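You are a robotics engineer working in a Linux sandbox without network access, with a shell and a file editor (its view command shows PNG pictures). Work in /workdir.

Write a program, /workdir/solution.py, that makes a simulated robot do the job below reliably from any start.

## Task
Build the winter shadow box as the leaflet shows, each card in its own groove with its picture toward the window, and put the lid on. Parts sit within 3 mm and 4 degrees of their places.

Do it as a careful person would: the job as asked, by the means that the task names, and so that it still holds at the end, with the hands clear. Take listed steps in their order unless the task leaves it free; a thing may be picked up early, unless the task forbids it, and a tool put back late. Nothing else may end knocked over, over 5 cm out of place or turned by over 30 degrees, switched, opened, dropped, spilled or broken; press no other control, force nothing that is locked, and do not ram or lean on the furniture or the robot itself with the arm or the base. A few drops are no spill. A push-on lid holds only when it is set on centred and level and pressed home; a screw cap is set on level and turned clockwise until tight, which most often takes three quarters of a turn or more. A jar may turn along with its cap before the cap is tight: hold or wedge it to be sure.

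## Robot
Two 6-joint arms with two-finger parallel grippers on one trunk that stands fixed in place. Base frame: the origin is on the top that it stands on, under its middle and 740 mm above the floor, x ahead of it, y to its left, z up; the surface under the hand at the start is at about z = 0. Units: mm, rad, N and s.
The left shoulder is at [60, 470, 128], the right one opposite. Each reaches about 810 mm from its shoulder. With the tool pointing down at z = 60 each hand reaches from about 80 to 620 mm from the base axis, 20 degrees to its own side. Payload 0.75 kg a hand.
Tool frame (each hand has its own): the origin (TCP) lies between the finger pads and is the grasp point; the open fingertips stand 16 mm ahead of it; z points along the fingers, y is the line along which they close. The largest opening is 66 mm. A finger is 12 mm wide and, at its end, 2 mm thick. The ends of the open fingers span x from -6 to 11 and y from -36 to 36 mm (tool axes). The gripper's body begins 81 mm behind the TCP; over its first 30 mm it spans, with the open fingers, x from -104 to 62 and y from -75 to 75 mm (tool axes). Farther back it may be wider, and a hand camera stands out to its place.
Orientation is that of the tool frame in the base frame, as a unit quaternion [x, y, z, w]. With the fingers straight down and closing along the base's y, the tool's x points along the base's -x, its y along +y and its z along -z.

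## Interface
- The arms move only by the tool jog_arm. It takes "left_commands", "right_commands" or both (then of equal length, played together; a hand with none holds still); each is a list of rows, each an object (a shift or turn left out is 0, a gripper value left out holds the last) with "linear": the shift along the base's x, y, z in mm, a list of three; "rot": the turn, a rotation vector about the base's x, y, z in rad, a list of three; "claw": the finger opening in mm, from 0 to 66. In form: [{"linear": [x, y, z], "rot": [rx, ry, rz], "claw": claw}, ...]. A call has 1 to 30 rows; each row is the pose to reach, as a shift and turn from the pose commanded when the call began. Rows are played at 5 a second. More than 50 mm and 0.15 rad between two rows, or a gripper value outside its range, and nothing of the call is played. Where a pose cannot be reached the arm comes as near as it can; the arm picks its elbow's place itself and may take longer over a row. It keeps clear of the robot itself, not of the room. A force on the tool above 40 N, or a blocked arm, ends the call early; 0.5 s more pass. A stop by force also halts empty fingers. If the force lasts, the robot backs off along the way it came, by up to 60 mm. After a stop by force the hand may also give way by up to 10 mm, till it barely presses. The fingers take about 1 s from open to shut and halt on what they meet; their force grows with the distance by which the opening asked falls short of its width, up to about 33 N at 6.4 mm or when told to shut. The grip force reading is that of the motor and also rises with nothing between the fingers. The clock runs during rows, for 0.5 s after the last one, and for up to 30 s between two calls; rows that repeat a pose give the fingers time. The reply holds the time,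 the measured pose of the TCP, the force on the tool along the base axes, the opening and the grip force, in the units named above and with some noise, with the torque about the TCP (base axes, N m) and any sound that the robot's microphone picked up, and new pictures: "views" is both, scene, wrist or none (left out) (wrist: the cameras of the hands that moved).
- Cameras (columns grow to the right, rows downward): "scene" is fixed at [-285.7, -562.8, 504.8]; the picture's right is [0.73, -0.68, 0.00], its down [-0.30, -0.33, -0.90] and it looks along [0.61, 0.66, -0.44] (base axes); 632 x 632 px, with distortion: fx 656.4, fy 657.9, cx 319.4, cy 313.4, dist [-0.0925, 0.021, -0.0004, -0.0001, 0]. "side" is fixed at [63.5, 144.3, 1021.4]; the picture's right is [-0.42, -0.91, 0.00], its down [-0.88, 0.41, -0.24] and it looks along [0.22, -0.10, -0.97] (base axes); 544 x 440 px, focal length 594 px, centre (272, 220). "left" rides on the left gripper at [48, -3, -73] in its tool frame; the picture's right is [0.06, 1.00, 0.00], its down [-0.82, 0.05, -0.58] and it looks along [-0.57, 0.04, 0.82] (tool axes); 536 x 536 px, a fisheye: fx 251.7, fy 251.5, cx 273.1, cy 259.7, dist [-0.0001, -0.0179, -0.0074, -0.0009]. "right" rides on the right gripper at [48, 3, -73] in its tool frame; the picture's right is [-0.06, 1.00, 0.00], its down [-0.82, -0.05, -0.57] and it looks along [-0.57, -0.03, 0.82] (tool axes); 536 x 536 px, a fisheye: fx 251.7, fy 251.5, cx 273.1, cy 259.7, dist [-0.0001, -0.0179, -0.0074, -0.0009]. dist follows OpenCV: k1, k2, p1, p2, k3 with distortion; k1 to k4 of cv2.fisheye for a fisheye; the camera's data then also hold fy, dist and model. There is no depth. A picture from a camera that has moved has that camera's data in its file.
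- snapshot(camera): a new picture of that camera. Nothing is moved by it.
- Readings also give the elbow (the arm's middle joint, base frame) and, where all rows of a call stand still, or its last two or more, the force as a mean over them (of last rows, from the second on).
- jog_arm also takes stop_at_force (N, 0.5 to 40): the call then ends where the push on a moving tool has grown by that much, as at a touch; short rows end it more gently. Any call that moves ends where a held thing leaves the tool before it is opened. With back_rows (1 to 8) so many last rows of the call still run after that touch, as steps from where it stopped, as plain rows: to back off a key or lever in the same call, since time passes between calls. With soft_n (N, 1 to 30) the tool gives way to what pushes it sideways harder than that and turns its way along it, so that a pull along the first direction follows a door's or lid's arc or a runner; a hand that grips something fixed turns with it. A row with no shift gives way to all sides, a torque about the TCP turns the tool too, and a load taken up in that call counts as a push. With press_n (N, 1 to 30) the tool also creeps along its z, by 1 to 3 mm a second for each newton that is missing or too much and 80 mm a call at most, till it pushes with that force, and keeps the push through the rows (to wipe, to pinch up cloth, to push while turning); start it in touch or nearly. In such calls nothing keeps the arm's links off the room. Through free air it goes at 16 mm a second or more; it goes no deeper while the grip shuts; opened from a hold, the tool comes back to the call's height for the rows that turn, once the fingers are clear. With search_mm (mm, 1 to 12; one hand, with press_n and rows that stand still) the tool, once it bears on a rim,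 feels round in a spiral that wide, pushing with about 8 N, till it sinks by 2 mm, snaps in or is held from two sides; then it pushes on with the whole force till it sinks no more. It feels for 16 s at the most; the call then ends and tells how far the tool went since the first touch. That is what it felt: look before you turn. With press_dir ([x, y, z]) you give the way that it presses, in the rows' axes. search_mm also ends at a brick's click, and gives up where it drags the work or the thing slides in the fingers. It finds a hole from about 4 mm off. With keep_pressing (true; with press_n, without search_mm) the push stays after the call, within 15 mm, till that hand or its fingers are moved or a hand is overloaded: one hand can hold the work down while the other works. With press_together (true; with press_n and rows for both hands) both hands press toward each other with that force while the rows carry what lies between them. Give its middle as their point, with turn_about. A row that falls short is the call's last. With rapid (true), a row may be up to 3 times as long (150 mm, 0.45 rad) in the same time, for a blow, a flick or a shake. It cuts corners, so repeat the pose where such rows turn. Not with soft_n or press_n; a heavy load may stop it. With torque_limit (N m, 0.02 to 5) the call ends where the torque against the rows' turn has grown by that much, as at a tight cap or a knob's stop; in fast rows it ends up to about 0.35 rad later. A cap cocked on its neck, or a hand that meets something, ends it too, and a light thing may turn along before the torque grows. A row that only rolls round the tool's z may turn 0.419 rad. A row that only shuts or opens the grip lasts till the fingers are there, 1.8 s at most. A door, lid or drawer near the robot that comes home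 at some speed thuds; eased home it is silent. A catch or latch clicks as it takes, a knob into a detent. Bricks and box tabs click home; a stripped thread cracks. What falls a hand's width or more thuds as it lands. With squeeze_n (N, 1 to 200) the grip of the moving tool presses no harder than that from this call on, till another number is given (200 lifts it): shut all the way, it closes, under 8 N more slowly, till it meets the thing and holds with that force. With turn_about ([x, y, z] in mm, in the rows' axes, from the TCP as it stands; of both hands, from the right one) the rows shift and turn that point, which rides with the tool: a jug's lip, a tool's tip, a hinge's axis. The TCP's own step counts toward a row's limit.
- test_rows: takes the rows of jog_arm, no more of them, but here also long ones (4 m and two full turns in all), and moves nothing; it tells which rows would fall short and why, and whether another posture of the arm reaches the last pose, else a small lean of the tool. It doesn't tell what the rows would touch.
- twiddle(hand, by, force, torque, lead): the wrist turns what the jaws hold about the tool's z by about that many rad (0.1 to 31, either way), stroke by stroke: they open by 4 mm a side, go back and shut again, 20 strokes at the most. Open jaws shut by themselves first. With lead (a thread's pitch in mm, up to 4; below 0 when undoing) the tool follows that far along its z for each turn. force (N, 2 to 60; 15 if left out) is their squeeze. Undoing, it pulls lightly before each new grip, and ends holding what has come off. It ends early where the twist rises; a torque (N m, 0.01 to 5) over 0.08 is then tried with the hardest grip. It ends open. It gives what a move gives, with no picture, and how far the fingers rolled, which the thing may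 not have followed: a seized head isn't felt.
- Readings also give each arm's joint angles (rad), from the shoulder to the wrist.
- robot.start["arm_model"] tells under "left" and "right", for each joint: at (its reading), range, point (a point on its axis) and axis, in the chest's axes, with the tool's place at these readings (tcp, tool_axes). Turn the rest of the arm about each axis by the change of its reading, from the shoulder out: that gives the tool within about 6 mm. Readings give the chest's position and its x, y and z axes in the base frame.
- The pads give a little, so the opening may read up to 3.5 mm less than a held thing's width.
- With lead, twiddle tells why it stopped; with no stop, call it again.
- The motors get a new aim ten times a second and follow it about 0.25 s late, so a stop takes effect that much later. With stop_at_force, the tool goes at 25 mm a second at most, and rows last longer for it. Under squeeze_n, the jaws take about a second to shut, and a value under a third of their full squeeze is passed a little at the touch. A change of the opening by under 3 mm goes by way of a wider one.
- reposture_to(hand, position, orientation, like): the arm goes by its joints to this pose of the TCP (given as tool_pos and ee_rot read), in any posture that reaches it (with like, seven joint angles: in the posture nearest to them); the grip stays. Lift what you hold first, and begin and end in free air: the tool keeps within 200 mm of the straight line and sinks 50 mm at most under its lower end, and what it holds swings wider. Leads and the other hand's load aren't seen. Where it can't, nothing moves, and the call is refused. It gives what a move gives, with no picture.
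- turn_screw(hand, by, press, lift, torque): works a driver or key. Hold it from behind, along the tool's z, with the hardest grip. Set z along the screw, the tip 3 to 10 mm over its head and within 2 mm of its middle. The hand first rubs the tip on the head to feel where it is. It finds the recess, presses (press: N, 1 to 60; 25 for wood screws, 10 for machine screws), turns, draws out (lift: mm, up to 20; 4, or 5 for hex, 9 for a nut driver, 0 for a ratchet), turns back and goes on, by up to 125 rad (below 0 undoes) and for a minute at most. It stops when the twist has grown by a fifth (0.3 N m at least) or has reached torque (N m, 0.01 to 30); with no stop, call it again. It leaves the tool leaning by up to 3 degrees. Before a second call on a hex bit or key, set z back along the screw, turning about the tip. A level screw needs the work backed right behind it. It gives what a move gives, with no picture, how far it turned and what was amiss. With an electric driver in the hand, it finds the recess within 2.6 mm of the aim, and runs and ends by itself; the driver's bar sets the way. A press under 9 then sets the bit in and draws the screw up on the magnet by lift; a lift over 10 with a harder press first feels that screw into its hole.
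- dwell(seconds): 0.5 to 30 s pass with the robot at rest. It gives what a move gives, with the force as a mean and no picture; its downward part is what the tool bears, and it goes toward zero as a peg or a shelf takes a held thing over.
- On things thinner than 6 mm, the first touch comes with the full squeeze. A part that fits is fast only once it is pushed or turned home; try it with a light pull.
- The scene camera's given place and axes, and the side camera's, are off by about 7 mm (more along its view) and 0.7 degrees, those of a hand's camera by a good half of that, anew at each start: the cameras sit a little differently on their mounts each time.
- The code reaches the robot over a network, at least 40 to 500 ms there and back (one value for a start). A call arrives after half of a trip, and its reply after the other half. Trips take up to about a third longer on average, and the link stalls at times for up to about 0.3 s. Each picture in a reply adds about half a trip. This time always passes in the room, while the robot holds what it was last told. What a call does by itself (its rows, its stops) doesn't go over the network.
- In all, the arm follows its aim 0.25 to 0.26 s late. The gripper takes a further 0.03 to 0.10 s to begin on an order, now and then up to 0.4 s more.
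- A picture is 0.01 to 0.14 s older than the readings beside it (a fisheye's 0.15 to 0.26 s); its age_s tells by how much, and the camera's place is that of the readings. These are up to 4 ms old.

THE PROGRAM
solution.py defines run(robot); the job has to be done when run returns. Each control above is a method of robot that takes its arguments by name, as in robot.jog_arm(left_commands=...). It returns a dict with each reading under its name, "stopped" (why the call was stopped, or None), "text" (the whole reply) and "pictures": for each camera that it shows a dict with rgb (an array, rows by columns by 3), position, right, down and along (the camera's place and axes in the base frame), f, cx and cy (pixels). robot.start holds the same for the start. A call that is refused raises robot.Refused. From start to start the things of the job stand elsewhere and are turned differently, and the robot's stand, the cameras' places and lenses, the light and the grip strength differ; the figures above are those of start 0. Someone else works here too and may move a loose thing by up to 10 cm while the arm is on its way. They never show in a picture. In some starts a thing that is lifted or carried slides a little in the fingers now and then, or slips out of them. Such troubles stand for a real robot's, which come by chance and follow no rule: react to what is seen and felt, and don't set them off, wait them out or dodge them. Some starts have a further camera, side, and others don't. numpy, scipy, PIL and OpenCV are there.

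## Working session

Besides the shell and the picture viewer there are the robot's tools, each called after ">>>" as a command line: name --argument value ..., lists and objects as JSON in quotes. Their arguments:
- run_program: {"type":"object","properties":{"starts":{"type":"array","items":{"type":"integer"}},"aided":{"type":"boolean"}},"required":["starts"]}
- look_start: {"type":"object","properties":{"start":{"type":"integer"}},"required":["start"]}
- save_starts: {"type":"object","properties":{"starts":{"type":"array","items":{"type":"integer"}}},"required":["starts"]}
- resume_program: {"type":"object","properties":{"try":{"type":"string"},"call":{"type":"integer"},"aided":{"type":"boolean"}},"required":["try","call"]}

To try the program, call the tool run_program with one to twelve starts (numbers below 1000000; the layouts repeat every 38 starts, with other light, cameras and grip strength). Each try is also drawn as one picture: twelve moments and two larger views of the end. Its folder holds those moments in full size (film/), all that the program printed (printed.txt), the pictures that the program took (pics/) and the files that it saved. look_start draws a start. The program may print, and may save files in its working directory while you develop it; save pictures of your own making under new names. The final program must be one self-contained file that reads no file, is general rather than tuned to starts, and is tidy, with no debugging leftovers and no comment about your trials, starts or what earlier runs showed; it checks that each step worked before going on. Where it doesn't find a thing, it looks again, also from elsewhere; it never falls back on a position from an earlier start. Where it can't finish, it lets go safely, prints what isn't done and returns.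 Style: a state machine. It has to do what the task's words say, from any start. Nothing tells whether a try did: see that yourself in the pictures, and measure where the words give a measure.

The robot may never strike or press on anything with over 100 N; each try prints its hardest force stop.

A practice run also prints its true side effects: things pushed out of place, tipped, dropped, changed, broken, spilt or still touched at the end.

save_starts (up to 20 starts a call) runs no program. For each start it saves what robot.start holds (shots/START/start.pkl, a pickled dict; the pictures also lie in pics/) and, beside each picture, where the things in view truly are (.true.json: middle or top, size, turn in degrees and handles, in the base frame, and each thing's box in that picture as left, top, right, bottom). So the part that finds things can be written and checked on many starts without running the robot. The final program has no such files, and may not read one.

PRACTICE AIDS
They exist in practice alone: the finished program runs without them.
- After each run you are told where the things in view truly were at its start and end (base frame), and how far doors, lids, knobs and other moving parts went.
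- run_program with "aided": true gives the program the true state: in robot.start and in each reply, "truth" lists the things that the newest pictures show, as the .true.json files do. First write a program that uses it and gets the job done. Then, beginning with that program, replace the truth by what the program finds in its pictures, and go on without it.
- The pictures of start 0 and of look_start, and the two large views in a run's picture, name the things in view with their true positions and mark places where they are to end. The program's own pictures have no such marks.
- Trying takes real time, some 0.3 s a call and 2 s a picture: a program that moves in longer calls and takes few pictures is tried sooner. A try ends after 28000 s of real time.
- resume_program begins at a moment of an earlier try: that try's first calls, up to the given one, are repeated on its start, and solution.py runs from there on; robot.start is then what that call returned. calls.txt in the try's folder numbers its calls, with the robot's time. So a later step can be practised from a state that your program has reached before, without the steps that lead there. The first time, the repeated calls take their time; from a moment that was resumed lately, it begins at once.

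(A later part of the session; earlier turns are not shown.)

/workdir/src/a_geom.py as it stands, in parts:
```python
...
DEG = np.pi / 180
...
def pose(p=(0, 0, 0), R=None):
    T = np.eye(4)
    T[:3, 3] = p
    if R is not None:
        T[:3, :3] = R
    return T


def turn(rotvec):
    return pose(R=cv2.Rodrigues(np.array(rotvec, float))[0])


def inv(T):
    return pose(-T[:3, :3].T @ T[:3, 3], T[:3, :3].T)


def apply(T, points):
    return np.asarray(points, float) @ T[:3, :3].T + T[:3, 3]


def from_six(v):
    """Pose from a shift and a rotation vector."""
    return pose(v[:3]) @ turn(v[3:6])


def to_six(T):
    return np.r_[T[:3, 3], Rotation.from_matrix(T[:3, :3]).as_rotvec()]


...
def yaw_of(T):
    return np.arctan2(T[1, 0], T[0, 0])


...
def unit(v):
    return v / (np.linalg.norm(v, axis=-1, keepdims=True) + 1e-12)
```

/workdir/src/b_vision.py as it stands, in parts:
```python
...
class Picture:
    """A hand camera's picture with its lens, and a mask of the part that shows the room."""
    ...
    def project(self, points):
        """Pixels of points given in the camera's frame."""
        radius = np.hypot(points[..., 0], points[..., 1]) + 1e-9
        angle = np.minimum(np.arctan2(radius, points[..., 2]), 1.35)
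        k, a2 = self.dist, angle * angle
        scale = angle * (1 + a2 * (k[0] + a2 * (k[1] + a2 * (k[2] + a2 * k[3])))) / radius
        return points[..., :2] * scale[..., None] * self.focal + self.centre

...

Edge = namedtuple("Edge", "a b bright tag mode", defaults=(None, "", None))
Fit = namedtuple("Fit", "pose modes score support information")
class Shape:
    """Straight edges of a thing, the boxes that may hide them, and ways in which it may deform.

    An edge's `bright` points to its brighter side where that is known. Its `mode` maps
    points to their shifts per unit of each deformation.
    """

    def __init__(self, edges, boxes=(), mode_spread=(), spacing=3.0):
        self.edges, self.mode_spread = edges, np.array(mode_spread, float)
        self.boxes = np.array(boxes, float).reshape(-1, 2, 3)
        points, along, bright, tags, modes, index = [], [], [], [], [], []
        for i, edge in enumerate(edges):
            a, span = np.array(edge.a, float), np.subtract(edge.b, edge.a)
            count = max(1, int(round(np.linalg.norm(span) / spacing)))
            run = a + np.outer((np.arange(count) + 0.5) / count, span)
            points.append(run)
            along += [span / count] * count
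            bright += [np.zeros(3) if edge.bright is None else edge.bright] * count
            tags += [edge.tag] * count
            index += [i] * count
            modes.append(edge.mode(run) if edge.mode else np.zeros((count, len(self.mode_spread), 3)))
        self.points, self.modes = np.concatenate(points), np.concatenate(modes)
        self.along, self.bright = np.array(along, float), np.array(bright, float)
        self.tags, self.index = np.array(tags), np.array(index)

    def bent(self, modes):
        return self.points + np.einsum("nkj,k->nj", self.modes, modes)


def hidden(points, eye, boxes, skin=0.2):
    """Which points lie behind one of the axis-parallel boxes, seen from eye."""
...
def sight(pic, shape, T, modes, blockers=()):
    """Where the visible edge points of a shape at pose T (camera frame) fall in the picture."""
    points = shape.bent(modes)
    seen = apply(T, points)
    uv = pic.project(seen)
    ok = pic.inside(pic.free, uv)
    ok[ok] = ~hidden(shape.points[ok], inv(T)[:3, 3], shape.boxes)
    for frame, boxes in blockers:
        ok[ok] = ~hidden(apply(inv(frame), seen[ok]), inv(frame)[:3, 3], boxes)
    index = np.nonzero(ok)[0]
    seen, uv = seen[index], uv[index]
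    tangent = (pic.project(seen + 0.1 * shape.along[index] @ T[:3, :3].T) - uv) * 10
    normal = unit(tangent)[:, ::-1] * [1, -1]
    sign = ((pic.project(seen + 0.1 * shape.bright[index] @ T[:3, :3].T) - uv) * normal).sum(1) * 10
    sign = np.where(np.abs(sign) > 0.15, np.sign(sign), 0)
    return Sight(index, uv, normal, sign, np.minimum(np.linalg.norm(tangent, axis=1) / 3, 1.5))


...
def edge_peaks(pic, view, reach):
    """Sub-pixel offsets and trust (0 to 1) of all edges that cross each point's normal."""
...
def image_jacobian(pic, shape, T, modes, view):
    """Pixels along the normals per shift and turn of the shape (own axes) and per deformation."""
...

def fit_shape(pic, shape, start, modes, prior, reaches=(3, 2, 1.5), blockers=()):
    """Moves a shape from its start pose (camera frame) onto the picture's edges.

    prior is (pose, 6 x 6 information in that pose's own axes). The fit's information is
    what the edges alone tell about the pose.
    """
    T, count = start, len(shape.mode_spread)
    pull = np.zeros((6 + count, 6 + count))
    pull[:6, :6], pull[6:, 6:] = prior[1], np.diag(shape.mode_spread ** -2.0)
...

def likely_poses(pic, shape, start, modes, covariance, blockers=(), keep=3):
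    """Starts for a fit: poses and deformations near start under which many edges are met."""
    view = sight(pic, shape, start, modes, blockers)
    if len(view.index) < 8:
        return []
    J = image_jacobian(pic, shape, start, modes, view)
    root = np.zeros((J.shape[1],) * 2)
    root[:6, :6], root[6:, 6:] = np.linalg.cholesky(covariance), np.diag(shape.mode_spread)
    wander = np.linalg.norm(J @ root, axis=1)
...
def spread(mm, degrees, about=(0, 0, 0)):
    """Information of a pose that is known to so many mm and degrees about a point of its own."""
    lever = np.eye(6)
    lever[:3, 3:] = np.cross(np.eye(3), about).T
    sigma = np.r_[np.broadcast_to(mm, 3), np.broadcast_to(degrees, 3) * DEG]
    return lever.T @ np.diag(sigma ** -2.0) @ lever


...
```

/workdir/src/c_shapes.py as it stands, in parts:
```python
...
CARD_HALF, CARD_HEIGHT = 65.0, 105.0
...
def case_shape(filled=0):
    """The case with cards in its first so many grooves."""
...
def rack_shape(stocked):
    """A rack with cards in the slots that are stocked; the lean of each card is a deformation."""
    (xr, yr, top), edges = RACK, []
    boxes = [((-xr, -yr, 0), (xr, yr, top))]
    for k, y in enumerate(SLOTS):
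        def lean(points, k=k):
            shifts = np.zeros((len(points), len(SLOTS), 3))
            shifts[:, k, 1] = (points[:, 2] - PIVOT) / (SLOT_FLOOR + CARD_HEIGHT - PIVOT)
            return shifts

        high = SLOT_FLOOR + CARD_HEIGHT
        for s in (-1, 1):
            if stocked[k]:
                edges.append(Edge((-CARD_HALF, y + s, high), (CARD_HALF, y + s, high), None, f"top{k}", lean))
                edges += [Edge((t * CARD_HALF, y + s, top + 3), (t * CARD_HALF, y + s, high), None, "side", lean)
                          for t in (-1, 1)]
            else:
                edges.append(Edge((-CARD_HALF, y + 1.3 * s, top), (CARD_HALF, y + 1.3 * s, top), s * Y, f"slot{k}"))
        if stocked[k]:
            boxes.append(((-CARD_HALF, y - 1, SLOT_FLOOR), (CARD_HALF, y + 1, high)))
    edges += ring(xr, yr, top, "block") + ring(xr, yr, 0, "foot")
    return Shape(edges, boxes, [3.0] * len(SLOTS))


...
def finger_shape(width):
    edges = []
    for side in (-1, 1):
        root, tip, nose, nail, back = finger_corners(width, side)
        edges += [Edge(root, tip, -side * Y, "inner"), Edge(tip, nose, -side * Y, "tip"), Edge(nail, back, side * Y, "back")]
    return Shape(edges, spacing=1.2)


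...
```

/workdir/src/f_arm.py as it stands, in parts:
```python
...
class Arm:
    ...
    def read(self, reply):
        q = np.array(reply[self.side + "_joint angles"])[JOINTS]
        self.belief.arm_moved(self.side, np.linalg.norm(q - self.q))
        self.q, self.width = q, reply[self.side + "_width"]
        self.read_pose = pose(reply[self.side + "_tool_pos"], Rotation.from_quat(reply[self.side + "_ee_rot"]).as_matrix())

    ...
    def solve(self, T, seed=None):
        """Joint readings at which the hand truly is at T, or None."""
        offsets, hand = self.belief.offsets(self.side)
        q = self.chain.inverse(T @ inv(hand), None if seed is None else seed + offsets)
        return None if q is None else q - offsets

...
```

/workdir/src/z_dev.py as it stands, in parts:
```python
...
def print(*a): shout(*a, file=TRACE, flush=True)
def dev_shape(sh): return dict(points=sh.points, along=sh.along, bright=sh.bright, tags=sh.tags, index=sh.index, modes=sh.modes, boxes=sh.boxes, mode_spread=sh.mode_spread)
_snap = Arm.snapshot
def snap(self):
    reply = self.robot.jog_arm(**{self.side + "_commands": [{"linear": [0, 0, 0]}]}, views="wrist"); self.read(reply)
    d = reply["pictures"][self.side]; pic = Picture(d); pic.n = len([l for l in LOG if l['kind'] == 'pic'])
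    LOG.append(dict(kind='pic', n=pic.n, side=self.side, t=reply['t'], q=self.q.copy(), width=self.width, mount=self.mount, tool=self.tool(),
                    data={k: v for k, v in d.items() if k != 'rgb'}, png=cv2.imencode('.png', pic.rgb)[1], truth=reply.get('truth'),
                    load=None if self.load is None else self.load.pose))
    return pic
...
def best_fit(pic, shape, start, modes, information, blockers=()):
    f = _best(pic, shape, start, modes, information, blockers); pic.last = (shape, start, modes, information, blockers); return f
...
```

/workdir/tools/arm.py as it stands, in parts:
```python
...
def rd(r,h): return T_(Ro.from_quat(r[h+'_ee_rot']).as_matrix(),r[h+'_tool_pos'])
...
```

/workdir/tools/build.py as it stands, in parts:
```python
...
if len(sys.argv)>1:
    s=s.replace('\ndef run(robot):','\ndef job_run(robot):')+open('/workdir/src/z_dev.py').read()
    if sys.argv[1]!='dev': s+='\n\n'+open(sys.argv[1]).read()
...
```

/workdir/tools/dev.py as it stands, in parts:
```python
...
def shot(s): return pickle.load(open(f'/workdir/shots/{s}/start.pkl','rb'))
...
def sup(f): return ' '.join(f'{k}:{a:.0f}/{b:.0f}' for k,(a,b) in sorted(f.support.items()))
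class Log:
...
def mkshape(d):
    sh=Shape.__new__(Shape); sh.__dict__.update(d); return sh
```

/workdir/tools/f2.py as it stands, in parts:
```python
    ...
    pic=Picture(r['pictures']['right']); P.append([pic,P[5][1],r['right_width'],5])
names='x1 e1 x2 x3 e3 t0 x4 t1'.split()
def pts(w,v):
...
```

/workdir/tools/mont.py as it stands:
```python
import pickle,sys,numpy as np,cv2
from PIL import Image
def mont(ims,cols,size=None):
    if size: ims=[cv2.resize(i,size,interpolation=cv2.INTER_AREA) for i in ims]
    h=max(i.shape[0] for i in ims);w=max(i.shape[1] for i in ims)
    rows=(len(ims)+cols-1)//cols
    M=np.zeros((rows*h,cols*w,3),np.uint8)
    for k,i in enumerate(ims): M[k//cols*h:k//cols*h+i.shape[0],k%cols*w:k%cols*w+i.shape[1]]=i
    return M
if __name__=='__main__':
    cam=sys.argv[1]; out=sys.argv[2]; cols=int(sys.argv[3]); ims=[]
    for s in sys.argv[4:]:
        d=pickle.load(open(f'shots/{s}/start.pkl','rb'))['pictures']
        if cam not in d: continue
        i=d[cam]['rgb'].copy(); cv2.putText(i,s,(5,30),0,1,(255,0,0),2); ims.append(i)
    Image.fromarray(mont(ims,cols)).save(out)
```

View /workdir/v/a.png

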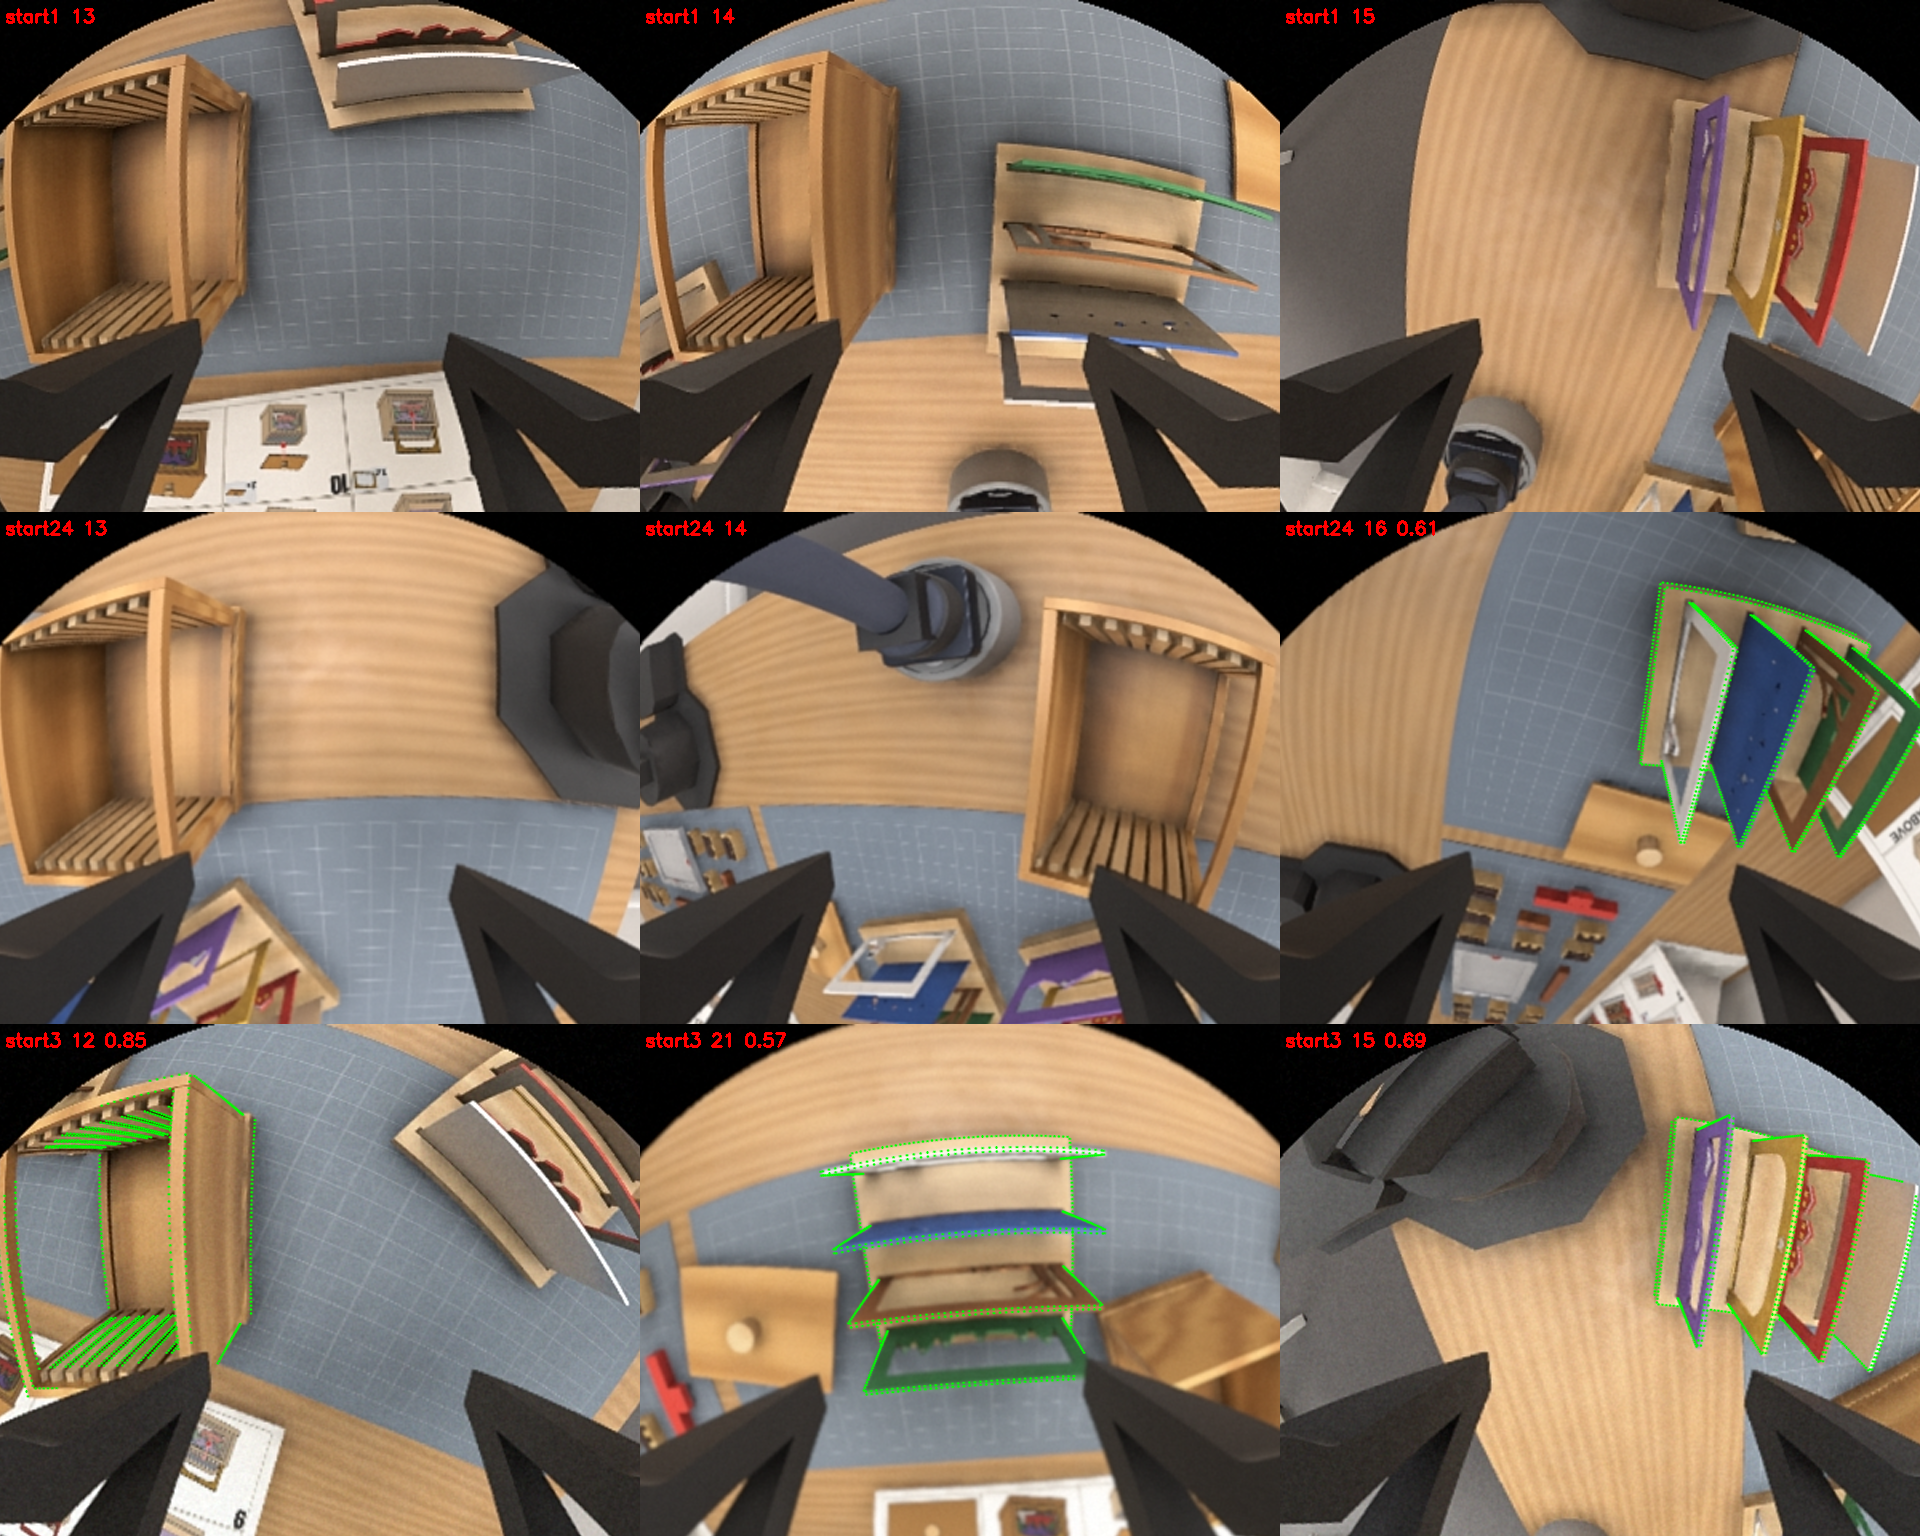

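```bash
cd /workdir; python3 - <<'EOF'
s=open('src/b_vision.py').read()
s=s.replace('Edge = namedtuple("Edge", "a b bright tag mode", defaults=(None, "", None))','Edge = namedtuple("Edge", "a b bright tag mode facing", defaults=(None, "", None, None))')
s=s.replace('''points to their shifts per unit of each deformation.
''','''points to their shifts per unit of each deformation. With `facing` it shows only from that side.
''')
s=s.replace('''        self.tags, self.index = np.array(tags), np.array(index)
''','''        self.tags, self.index = np.array(tags), np.array(index)
        self.facing = np.array([np.zeros(3) if e.facing is None else e.facing for e in edges])[self.index]
''')
s=s.replace('''    ok[ok] = ~hidden(shape.points[ok]''','''    ok &= (unit(inv(T)[:3, 3] - points) * shape.facing).sum(1) > -0.06
    ok[ok] = ~hidden(shape.points[ok]''')
a=s.index('def fit_shape('); b=s.index('def likely_poses(')
s=s[:a]+'''def assess(pic, shape, T, modes, blockers=()):
    """For each tag, how much of its edges is met in the picture and how much is in view."""
    view = sight(pic, shape, T, modes, blockers)
    if not len(view.index):
        return {}
    found, trust = edge_peaks(pic, view, 1.5)
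    match = (trust * np.exp(-0.5 * (found / 0.7) ** 2)).max(1) * view.weight
    tags = shape.tags[view.index]
    return {tag: np.array([match[tags == tag].sum(), view.weight[tags == tag].sum()]) for tag in set(tags)}


def evidence(support):
    return sum(met - 0.45 * shown for met, shown in support.values())


def fit_shape(pic, shape, start, modes, prior, reaches=(3, 2, 1.5), blockers=()):
    """Moves a shape from its start pose (camera frame) onto the picture's edges.

    prior is (pose, 6 x 6 information in that pose's own axes). The fit's information is
    what the edges alone tell about the pose.
    """
    T, count = start, len(shape.mode_spread)
    pull = np.zeros((6 + count, 6 + count))
    pull[:6, :6], pull[6:, 6:] = prior[1], np.diag(shape.mode_spread ** -2.0)
    for reach in reaches:
        view = sight(pic, shape, T, modes, blockers)
        if len(view.index) < 8:
            return Fit(T, modes, 0.0, {}, np.zeros((6, 6)))
        found, trust = edge_peaks(pic, view, reach)
        J = image_jacobian(pic, shape, T, modes, view)
        away, step = np.r_[to_six(inv(prior[0]) @ T), modes], np.zeros(6 + count)
        for width in reach * np.array([0.7, 0.55, 0.45, 0.35, 0.3, 0.3]):
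            liking = trust * np.exp(-0.5 * ((found - (J @ step)[:, None]) / width) ** 2)
            best = liking.argmax(1)[:, None]
            target = np.take_along_axis(found, best, 1)[:, 0]
            weight = np.take_along_axis(liking, best, 1)[:, 0] * view.weight / (0.5 + width) ** 2
            total = J.T @ (J * weight[:, None]) + pull
            step = np.linalg.solve(total, J.T @ (weight * target) - pull @ away)
        T, modes = T @ from_six(step), modes + step[6:]
    support = assess(pic, shape, T, modes, blockers)
    met, shown = sum(support.values(), np.zeros(2))
    return Fit(T, modes, met / (shown + 10), support, np.linalg.inv(np.linalg.inv(total)[:6, :6]) - prior[1])


'''+s[b:]
open('src/b_vision.py','w').write(s)
s=open('src/c_shapes.py').read()
s=s.replace('''                edges.append(Edge((-CARD_HALF, y + s, high), (CARD_HALF, y + s, high), None, f"top{k}", lean))
                edges += [Edge((t * CARD_HALF, y + s, top + 3), (t * CARD_HALF, y + s, high), None, "side", lean)
                          for t in (-1, 1)]
''','''                facing = Y if s < 0 else None
                edges.append(Edge((-CARD_HALF, y + s, high), (CARD_HALF, y + s, high), None, f"top{k}", lean, facing))
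                edges += [Edge((t * CARD_HALF, y + s, top + 3), (t * CARD_HALF, y + s, high), None, "side", lean,
                               None if s > 0 else unit(Y - 0.2 * t * X)) for t in (-1, 1)]
''')
open('src/c_shapes.py','w').write(s)
s=open('src/z_dev.py').read()
s=s.replace("mode_spread=sh.mode_spread)","mode_spread=sh.mode_spread, facing=sh.facing)")
open('src/z_dev.py','w').write(s)
s=open('tools/dev.py').read()
s=s.replace("sh.__dict__.update(d);","sh.facing=0*d['points']; sh.__dict__.update(d);")
open('tools/dev.py','w').write(s)
EOF
cat > tools/g4.py <<'EOF'
from dev import *
sh=case_shape(); rk=rack_shape([True]*4)
for d in('008_start1','008_start3','008_start24'):
    g=Log(d)
    for f in g.L:
        if f['kind']!='fit': continue
        p=g.pic(f['n']); T=f['fit'][0]
        if f['name']=='case':
            print(d,f['n'],'eye',inv(T)[:3,3].round(),[round(evidence(assess(p,sh,T@turn(a*Z),np.zeros(0)))) for a in(0,np.pi)])
        if f['name']=='rack' and np.sin(yaw_of(f['pose']))<0:
            r=best_fit(p,rk,T,np.zeros(4),spread(2,1)); print('    rack',round(r.score,2),r.modes,to_six(inv(f['expected'])@r.pose)*[1,1,1,57,57,57],sup(r))
EOF
cat > tools/f5.py <<'EOF'
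from dev import *
from arm import rd
from scipy.sparse import lil_matrix
groups=[]
for s in range(38):
    st=shot(s)
    for h in('left','right'):
        pic=Picture(st['pictures'][h]); groups.append([inv(rd(st,h))@pic.read_pose,[(pic,66.)]])
for s in(1,3,24):
    g=Log(f'008_start{s}')
    for n,l in g.pics.items():
        if l['width']<60: groups[2*s+(l['side']=='right')][1]+=[(g.pic(n,False),l['width'])]*3
print({w for g in groups for _,w in g[1]})
names='x1 e1 x2 x3 e3 t0 x4 t1'.split(); v=np.array([6.4,.3,-2.3,-16.4,1,1.7,9.9,21.6])
def corners(w,side,v):
    p=dict(zip(names,v))
    return np.array([(p['x3'],p['e3'],-55),(p['x2'],p['e1'],16),(p['x1'],p['e1'],16),(p['x1'],p['t0'],16),(p['x4'],p['t1'],-12)])*[1,side,1]+[0,side*w/2,0]
def pts(w,v):
    out=[]
    for s in(-1,1):
        a,b,c,d,e=corners(w,s,v)
        for A,B,n in((a,b,60),(b,c,7),(d,e,29)): out.append(A+np.outer((np.arange(n)+.5)/n,B-A))
    return np.concatenate(out)
m=np.zeros((76,6)); import dev
for it in range(3):
    dev.finger_corners=lambda w,s:corners(w,s,v); obs=[]
    for k,(M,ps) in enumerate(groups):
        for pic,w in ps:
            sh=dev.finger_shape(w); ns=np.bincount(sh.index); sh.points=pts(w,v); rep=np.repeat(np.arange(6),[60,7,29]*2); first=np.r_[0,np.cumsum(ns)[:-1]][rep]
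            for a in('along','bright','tags','index','modes','facing'): setattr(sh,a,getattr(sh,a)[first])
            f=best_fit(pic,sh,inv(M),np.zeros(0),spread(3,1,about=M[:3,3])); view=sight(pic,sh,f.pose,np.zeros(0)); fo,tr=edge_peaks(pic,view,2.5)
            j=(tr*np.exp(-fo**2/4)).argmax(1); i=np.arange(len(j)); obs.append((k,pic,w,view.index,view.uv+fo[i,j,None]*view.normal,view.normal,tr[i,j]))
    def res(x):
        mm=x[8:].reshape(-1,6); out=[]
        for k,pic,w,idx,uv,n,tr in obs:
            out.append(((pic.project(apply(inv(groups[k][0]@from_six(mm[k]*[1,1,1,DEG,DEG,DEG])),pts(w,x[:8])[idx]))-uv)*n).sum(1)*tr*.5)
        return np.r_[np.concatenate(out),(mm/[2.5,2.5,2.5,.3,.3,.3]).ravel()*.5,(x[:8]-v)*.05]
    nr=sum(len(o[3]) for o in obs); sp=lil_matrix((nr+456+8,464)); r0=0
    for o in obs: sp[r0:r0+len(o[3]),:8]=1; sp[r0:r0+len(o[3]),8+6*o[0]:14+6*o[0]]=1; r0+=len(o[3])
    for j in range(456): sp[nr+j,8+j]=1
    for j in range(8): sp[nr+456+j,j]=1
    r=least_squares(res,np.r_[v,m.ravel()],jac_sparsity=sp,loss='soft_l1',f_scale=.5,max_nfev=25,x_scale='jac'); v=r.x[:8]; m=r.x[8:].reshape(-1,6)
    print(dict(zip(names,v.round(2).tolist())),np.median(np.abs(r.fun[:nr]))*2,m.mean(0),m.std(0))
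r0=0;o_=[]
for o in obs:
    if o[2]<60: o_.append((o[2],round(2*float(np.abs(r.fun[r0:r0+len(o[3])]).mean()),2)))
    r0+=len(o[3])
print(o_[::3])
EOF
cd tools; python3 g4.py; time python3 f5.py
```

```text
008_start1 2 eye [-22.  90. 395.] [148, 136]
008_start1 3 eye [ -5.  19. 326.] [264, 289]
    rack 0.66 [-0.34 -1.96 -1.37 -1.35] [ 0.02 -0.29  0.99 -0.   -0.02 -0.01] block:48/73 foot:49/59 side:67/78 top0:22/35 top1:22/35 top2:35/65 top3:37/67
    rack 0.8 [-0.98  0.7  -0.86 -0.94] [-0.39 -0.33  0.76  0.57  0.37 -0.03] block:62/68 side:38/55 top0:65/92 top1:85/104 top2:47/52 top3:49/50
008_start1 13 eye [-14. 109. 296.] [221, 266]
008_start1 14 eye [  19. -111.  290.] [209, 281]
    rack 0.79 [-0.05 -0.3  -3.11 -4.3 ] [0.87 1.62 0.72 1.45 0.22 0.02] block:52/78 foot:18/37 top0:44/49 top1:45/46 top2:42/45 top3:38/40
    rack 0.79 [2.76 0.1  0.41 0.55] [-1.9  -1.58 -2.37 -0.12 -0.37 -0.42] block:62/70 foot:31/60 side:45/56 top0:30/31 top1:25/31 top2:29/30 top3:29/29
    rack 0.68 [ 4.7   1.04  1.64 -1.24] [ 7.64  0.97  4.22 -0.87  0.41  0.  ] block:59/69 side:21/48 top0:73/106 top1:68/108 top2:40/54 top3:41/52
008_start3 2 eye [-84. 105. 395.] [175, 151]
008_start3 3 eye [ -9.   7. 325.] [288, 245]
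008_start3 12 eye [-18. 102. 287.] [301, 236]
008_start3 13 eye [-28. -70. 283.] [213, 205]
    rack 0.75 [ 1.82 -1.   -0.22  0.21] [ 1.78  0.73 -0.51 -0.63 -0.28  0.1 ] block:61/72 foot:5/37 top0:47/50 top1:32/47 top2:42/44 top3:38/39
    rack 0.8 [-1.51 -1.6  -4.14 -1.39] [ 0.81  0.6  -0.16  0.21 -0.2   0.02] block:61/74 foot:10/37 top0:44/49 top1:45/47 top2:42/44 top3:36/37
    rack 0.73 [ 1.64  1.6  -1.22 -1.22] [-7.5  17.21  3.26  0.37  0.13  1.47] block:84/103 side:24/39 top0:72/120 top1:50/57 top2:45/54 top3:36/45
008_start24 2 eye [183.  88. 401.] [149, 147]
008_start24 3 eye [-26.  -2. 321.] [214, 240]
    rack 0.81 [ 3.61  1.44 -0.1   0.36] [ 0.16 -0.14  0.73 -1.08  0.26 -0.17] block:68/78 foot:50/58 side:47/62 top0:26/34 top1:22/28 top2:23/26 top3:24/27
    rack 0.69 [ 3.71  0.91 -1.9   0.21] [ 3.49  1.63  1.98 -0.38 -0.83 -0.21] block:63/70 side:10/37 top0:93/105 top1:48/106 top2:47/52 top3:36/50
008_start24 13 eye [-23. 119. 289.] [155, 211]
008_start24 14 eye [-42.  -6. 312.] [188, 219]
    rack 0.79 [ 0.65  0.18 -2.97 -4.7 ] [-0.59  0.45 -0.25  0.93  0.15  0.03] block:55/77 foot:20/37 top0:43/50 top1:46/48 top2:41/46 top3:39/41
    rack 0.75 [3.81 2.12 0.51 0.29] [-0.57 -0.05 -0.14 -0.02  0.26 -0.25] block:64/92 foot:47/78 side:56/71 top0:40/42 top1:34/41 top2:32/38 top3:32/35
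    rack 0.61 [ 2.96  3.12  0.75 -0.63] [ 4.61 -3.32  4.76  0.56  0.54  0.39] block:54/62 side:34/66 top0:48/103 top1:71/111 top2:66/117 top3:50/60
{66.0, 39.9, 40.0, 14.9, 15.0}
{'x1': 7.14, 'e1': 0.38, 'x2': -2.52, 'x3': -22.01, 'e3': 4.54, 't0': 1.97, 'x4': 12.09, 't1': 16.49} 0.17045671837928433 [ 0.27  0.31 -1.05 -0.22  0.04  0.06] [2.05 2.26 3.85 0.3  0.4  0.28]
{'x1': 7.38, 'e1': 0.11, 'x2': -2.11, 'x3': -26.7, 'e3': 6.75, 't0': 2.41, 'x4': 13.21, 't1': 13.92} 0.09774631539599556 [ 0.27  0.04 -0.2  -0.03  0.04  0.07] [2.48 2.39 4.05 0.21 0.34 0.29]
{'x1': 7.44, 'e1': 0.04, 'x2': -2.1, 'x3': -27.82, 'e3': 7.28, 't0': 2.37, 'x4': 13.15, 't1': 14.26} 0.09767572494566687 [ 0.25 -0.03  0.03 -0.    0.05  0.06] [2.54 2.41 4.06 0.21 0.36 0.29]
[(40.0, 0.13), (15.0, 0.17), (40.0, 0.15), (15.0, 0.19), (39.9, 0.17), (14.9, 0.14), (39.9, 0.23), (14.9, 0.35), (40.0, 0.17), (15.0, 0.16), (40.0, 0.22), (15.0, 0.25)]
real	0m31.649s
user	0m50.221s
sys	0m0.569s
```

```bash
cd /workdir; ls; ls src exp tools runs; wc -l src/*.py; cat src/a_geom.py
```

```text
exp
pics
runs
shots
solution.py
src
start0
tools
v
exp:
survey.py

runs:
003_start2
004_start2
005_start2
006_start0
006_start12
006_start2
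007_start1
007_start24
007_start3
008_start1
008_start24
008_start3

src:
a_geom.py
b_vision.py
c_shapes.py
d_chain.py
e_belief.py
f_arm.py
g_room.py
z_dev.py

tools:
arm.py
base0.py
base1.py
build.py
cv.py
dev.py
f1.py
f2.py
f3.py
f4.py
f5.py
feas.py
g1.py
g2.py
g3.py
g4.py
geo.py
kin.py
lv.py
mont.py
show.py
summ.py
summ2.py
t1.py
t2.py
t3.py
t4.py
t5.py
t6.py
t7.py
t8.py
t9.py
   87 src/a_geom.py
  287 src/b_vision.py
   93 src/c_shapes.py
   69 src/d_chain.py
  122 src/e_belief.py
  134 src/f_arm.py
  211 src/g_room.py
   43 src/z_dev.py
 1046 total
from collections import namedtuple

import cv2
import numpy as np
from scipy.optimize import least_squares, linear_sum_assignment
from scipy.spatial.transform import Rotation

X, Y, Z = np.eye(3)
DEG = np.pi / 180


# ------------------------------------------------------------------ poses (4 x 4, mm)

def pose(p=(0, 0, 0), R=None):
    T = np.eye(4)
    T[:3, 3] = p
    if R is not None:
        T[:3, :3] = R
    return T


def turn(rotvec):
    return pose(R=cv2.Rodrigues(np.array(rotvec, float))[0])


def inv(T):
    return pose(-T[:3, :3].T @ T[:3, 3], T[:3, :3].T)


def apply(T, points):
    return np.asarray(points, float) @ T[:3, :3].T + T[:3, 3]


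def from_six(v):
    """Pose from a shift and a rotation vector."""
    return pose(v[:3]) @ turn(v[3:6])


def to_six(T):
    return np.r_[T[:3, 3], Rotation.from_matrix(T[:3, :3]).as_rotvec()]


def gap(T, goal):
    """Shift and turn, along the base axes, that take T to goal."""
    return np.r_[goal[:3, 3] - T[:3, 3], Rotation.from_matrix(goal[:3, :3] @ T[:3, :3].T).as_rotvec()]


def shifted(T, six):
    return pose(T[:3, 3] + six[:3], (turn(six[3:]) @ T)[:3, :3])


def between(T, goal, part):
    return shifted(T, part * gap(T, goal))


def raised(T, height):
    return pose(height * Z) @ T


def about(point, rotvec):
    """A turn about a point."""
    return pose(point) @ turn(rotvec) @ pose(-np.asarray(point, float))


def adjoint(T):
    """Takes a small shift and turn in T's own axes to the axes that T is given in."""
    A = np.kron(np.eye(2), T[:3, :3])
    A[:3, 3:] = np.cross(T[:3, 3], T[:3, :3].T).T
    return A


def standing(x, y, yaw, z=0.0):
    return pose((x, y, z)) @ turn(yaw * Z)


def yaw_of(T):
    return np.arctan2(T[1, 0], T[0, 0])


def nearest_rotation(M):
    u, _, vt = np.linalg.svd(np.asarray(M, float))
    return u @ vt


def unit(v):
    return v / (np.linalg.norm(v, axis=-1, keepdims=True) + 1e-12)
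```

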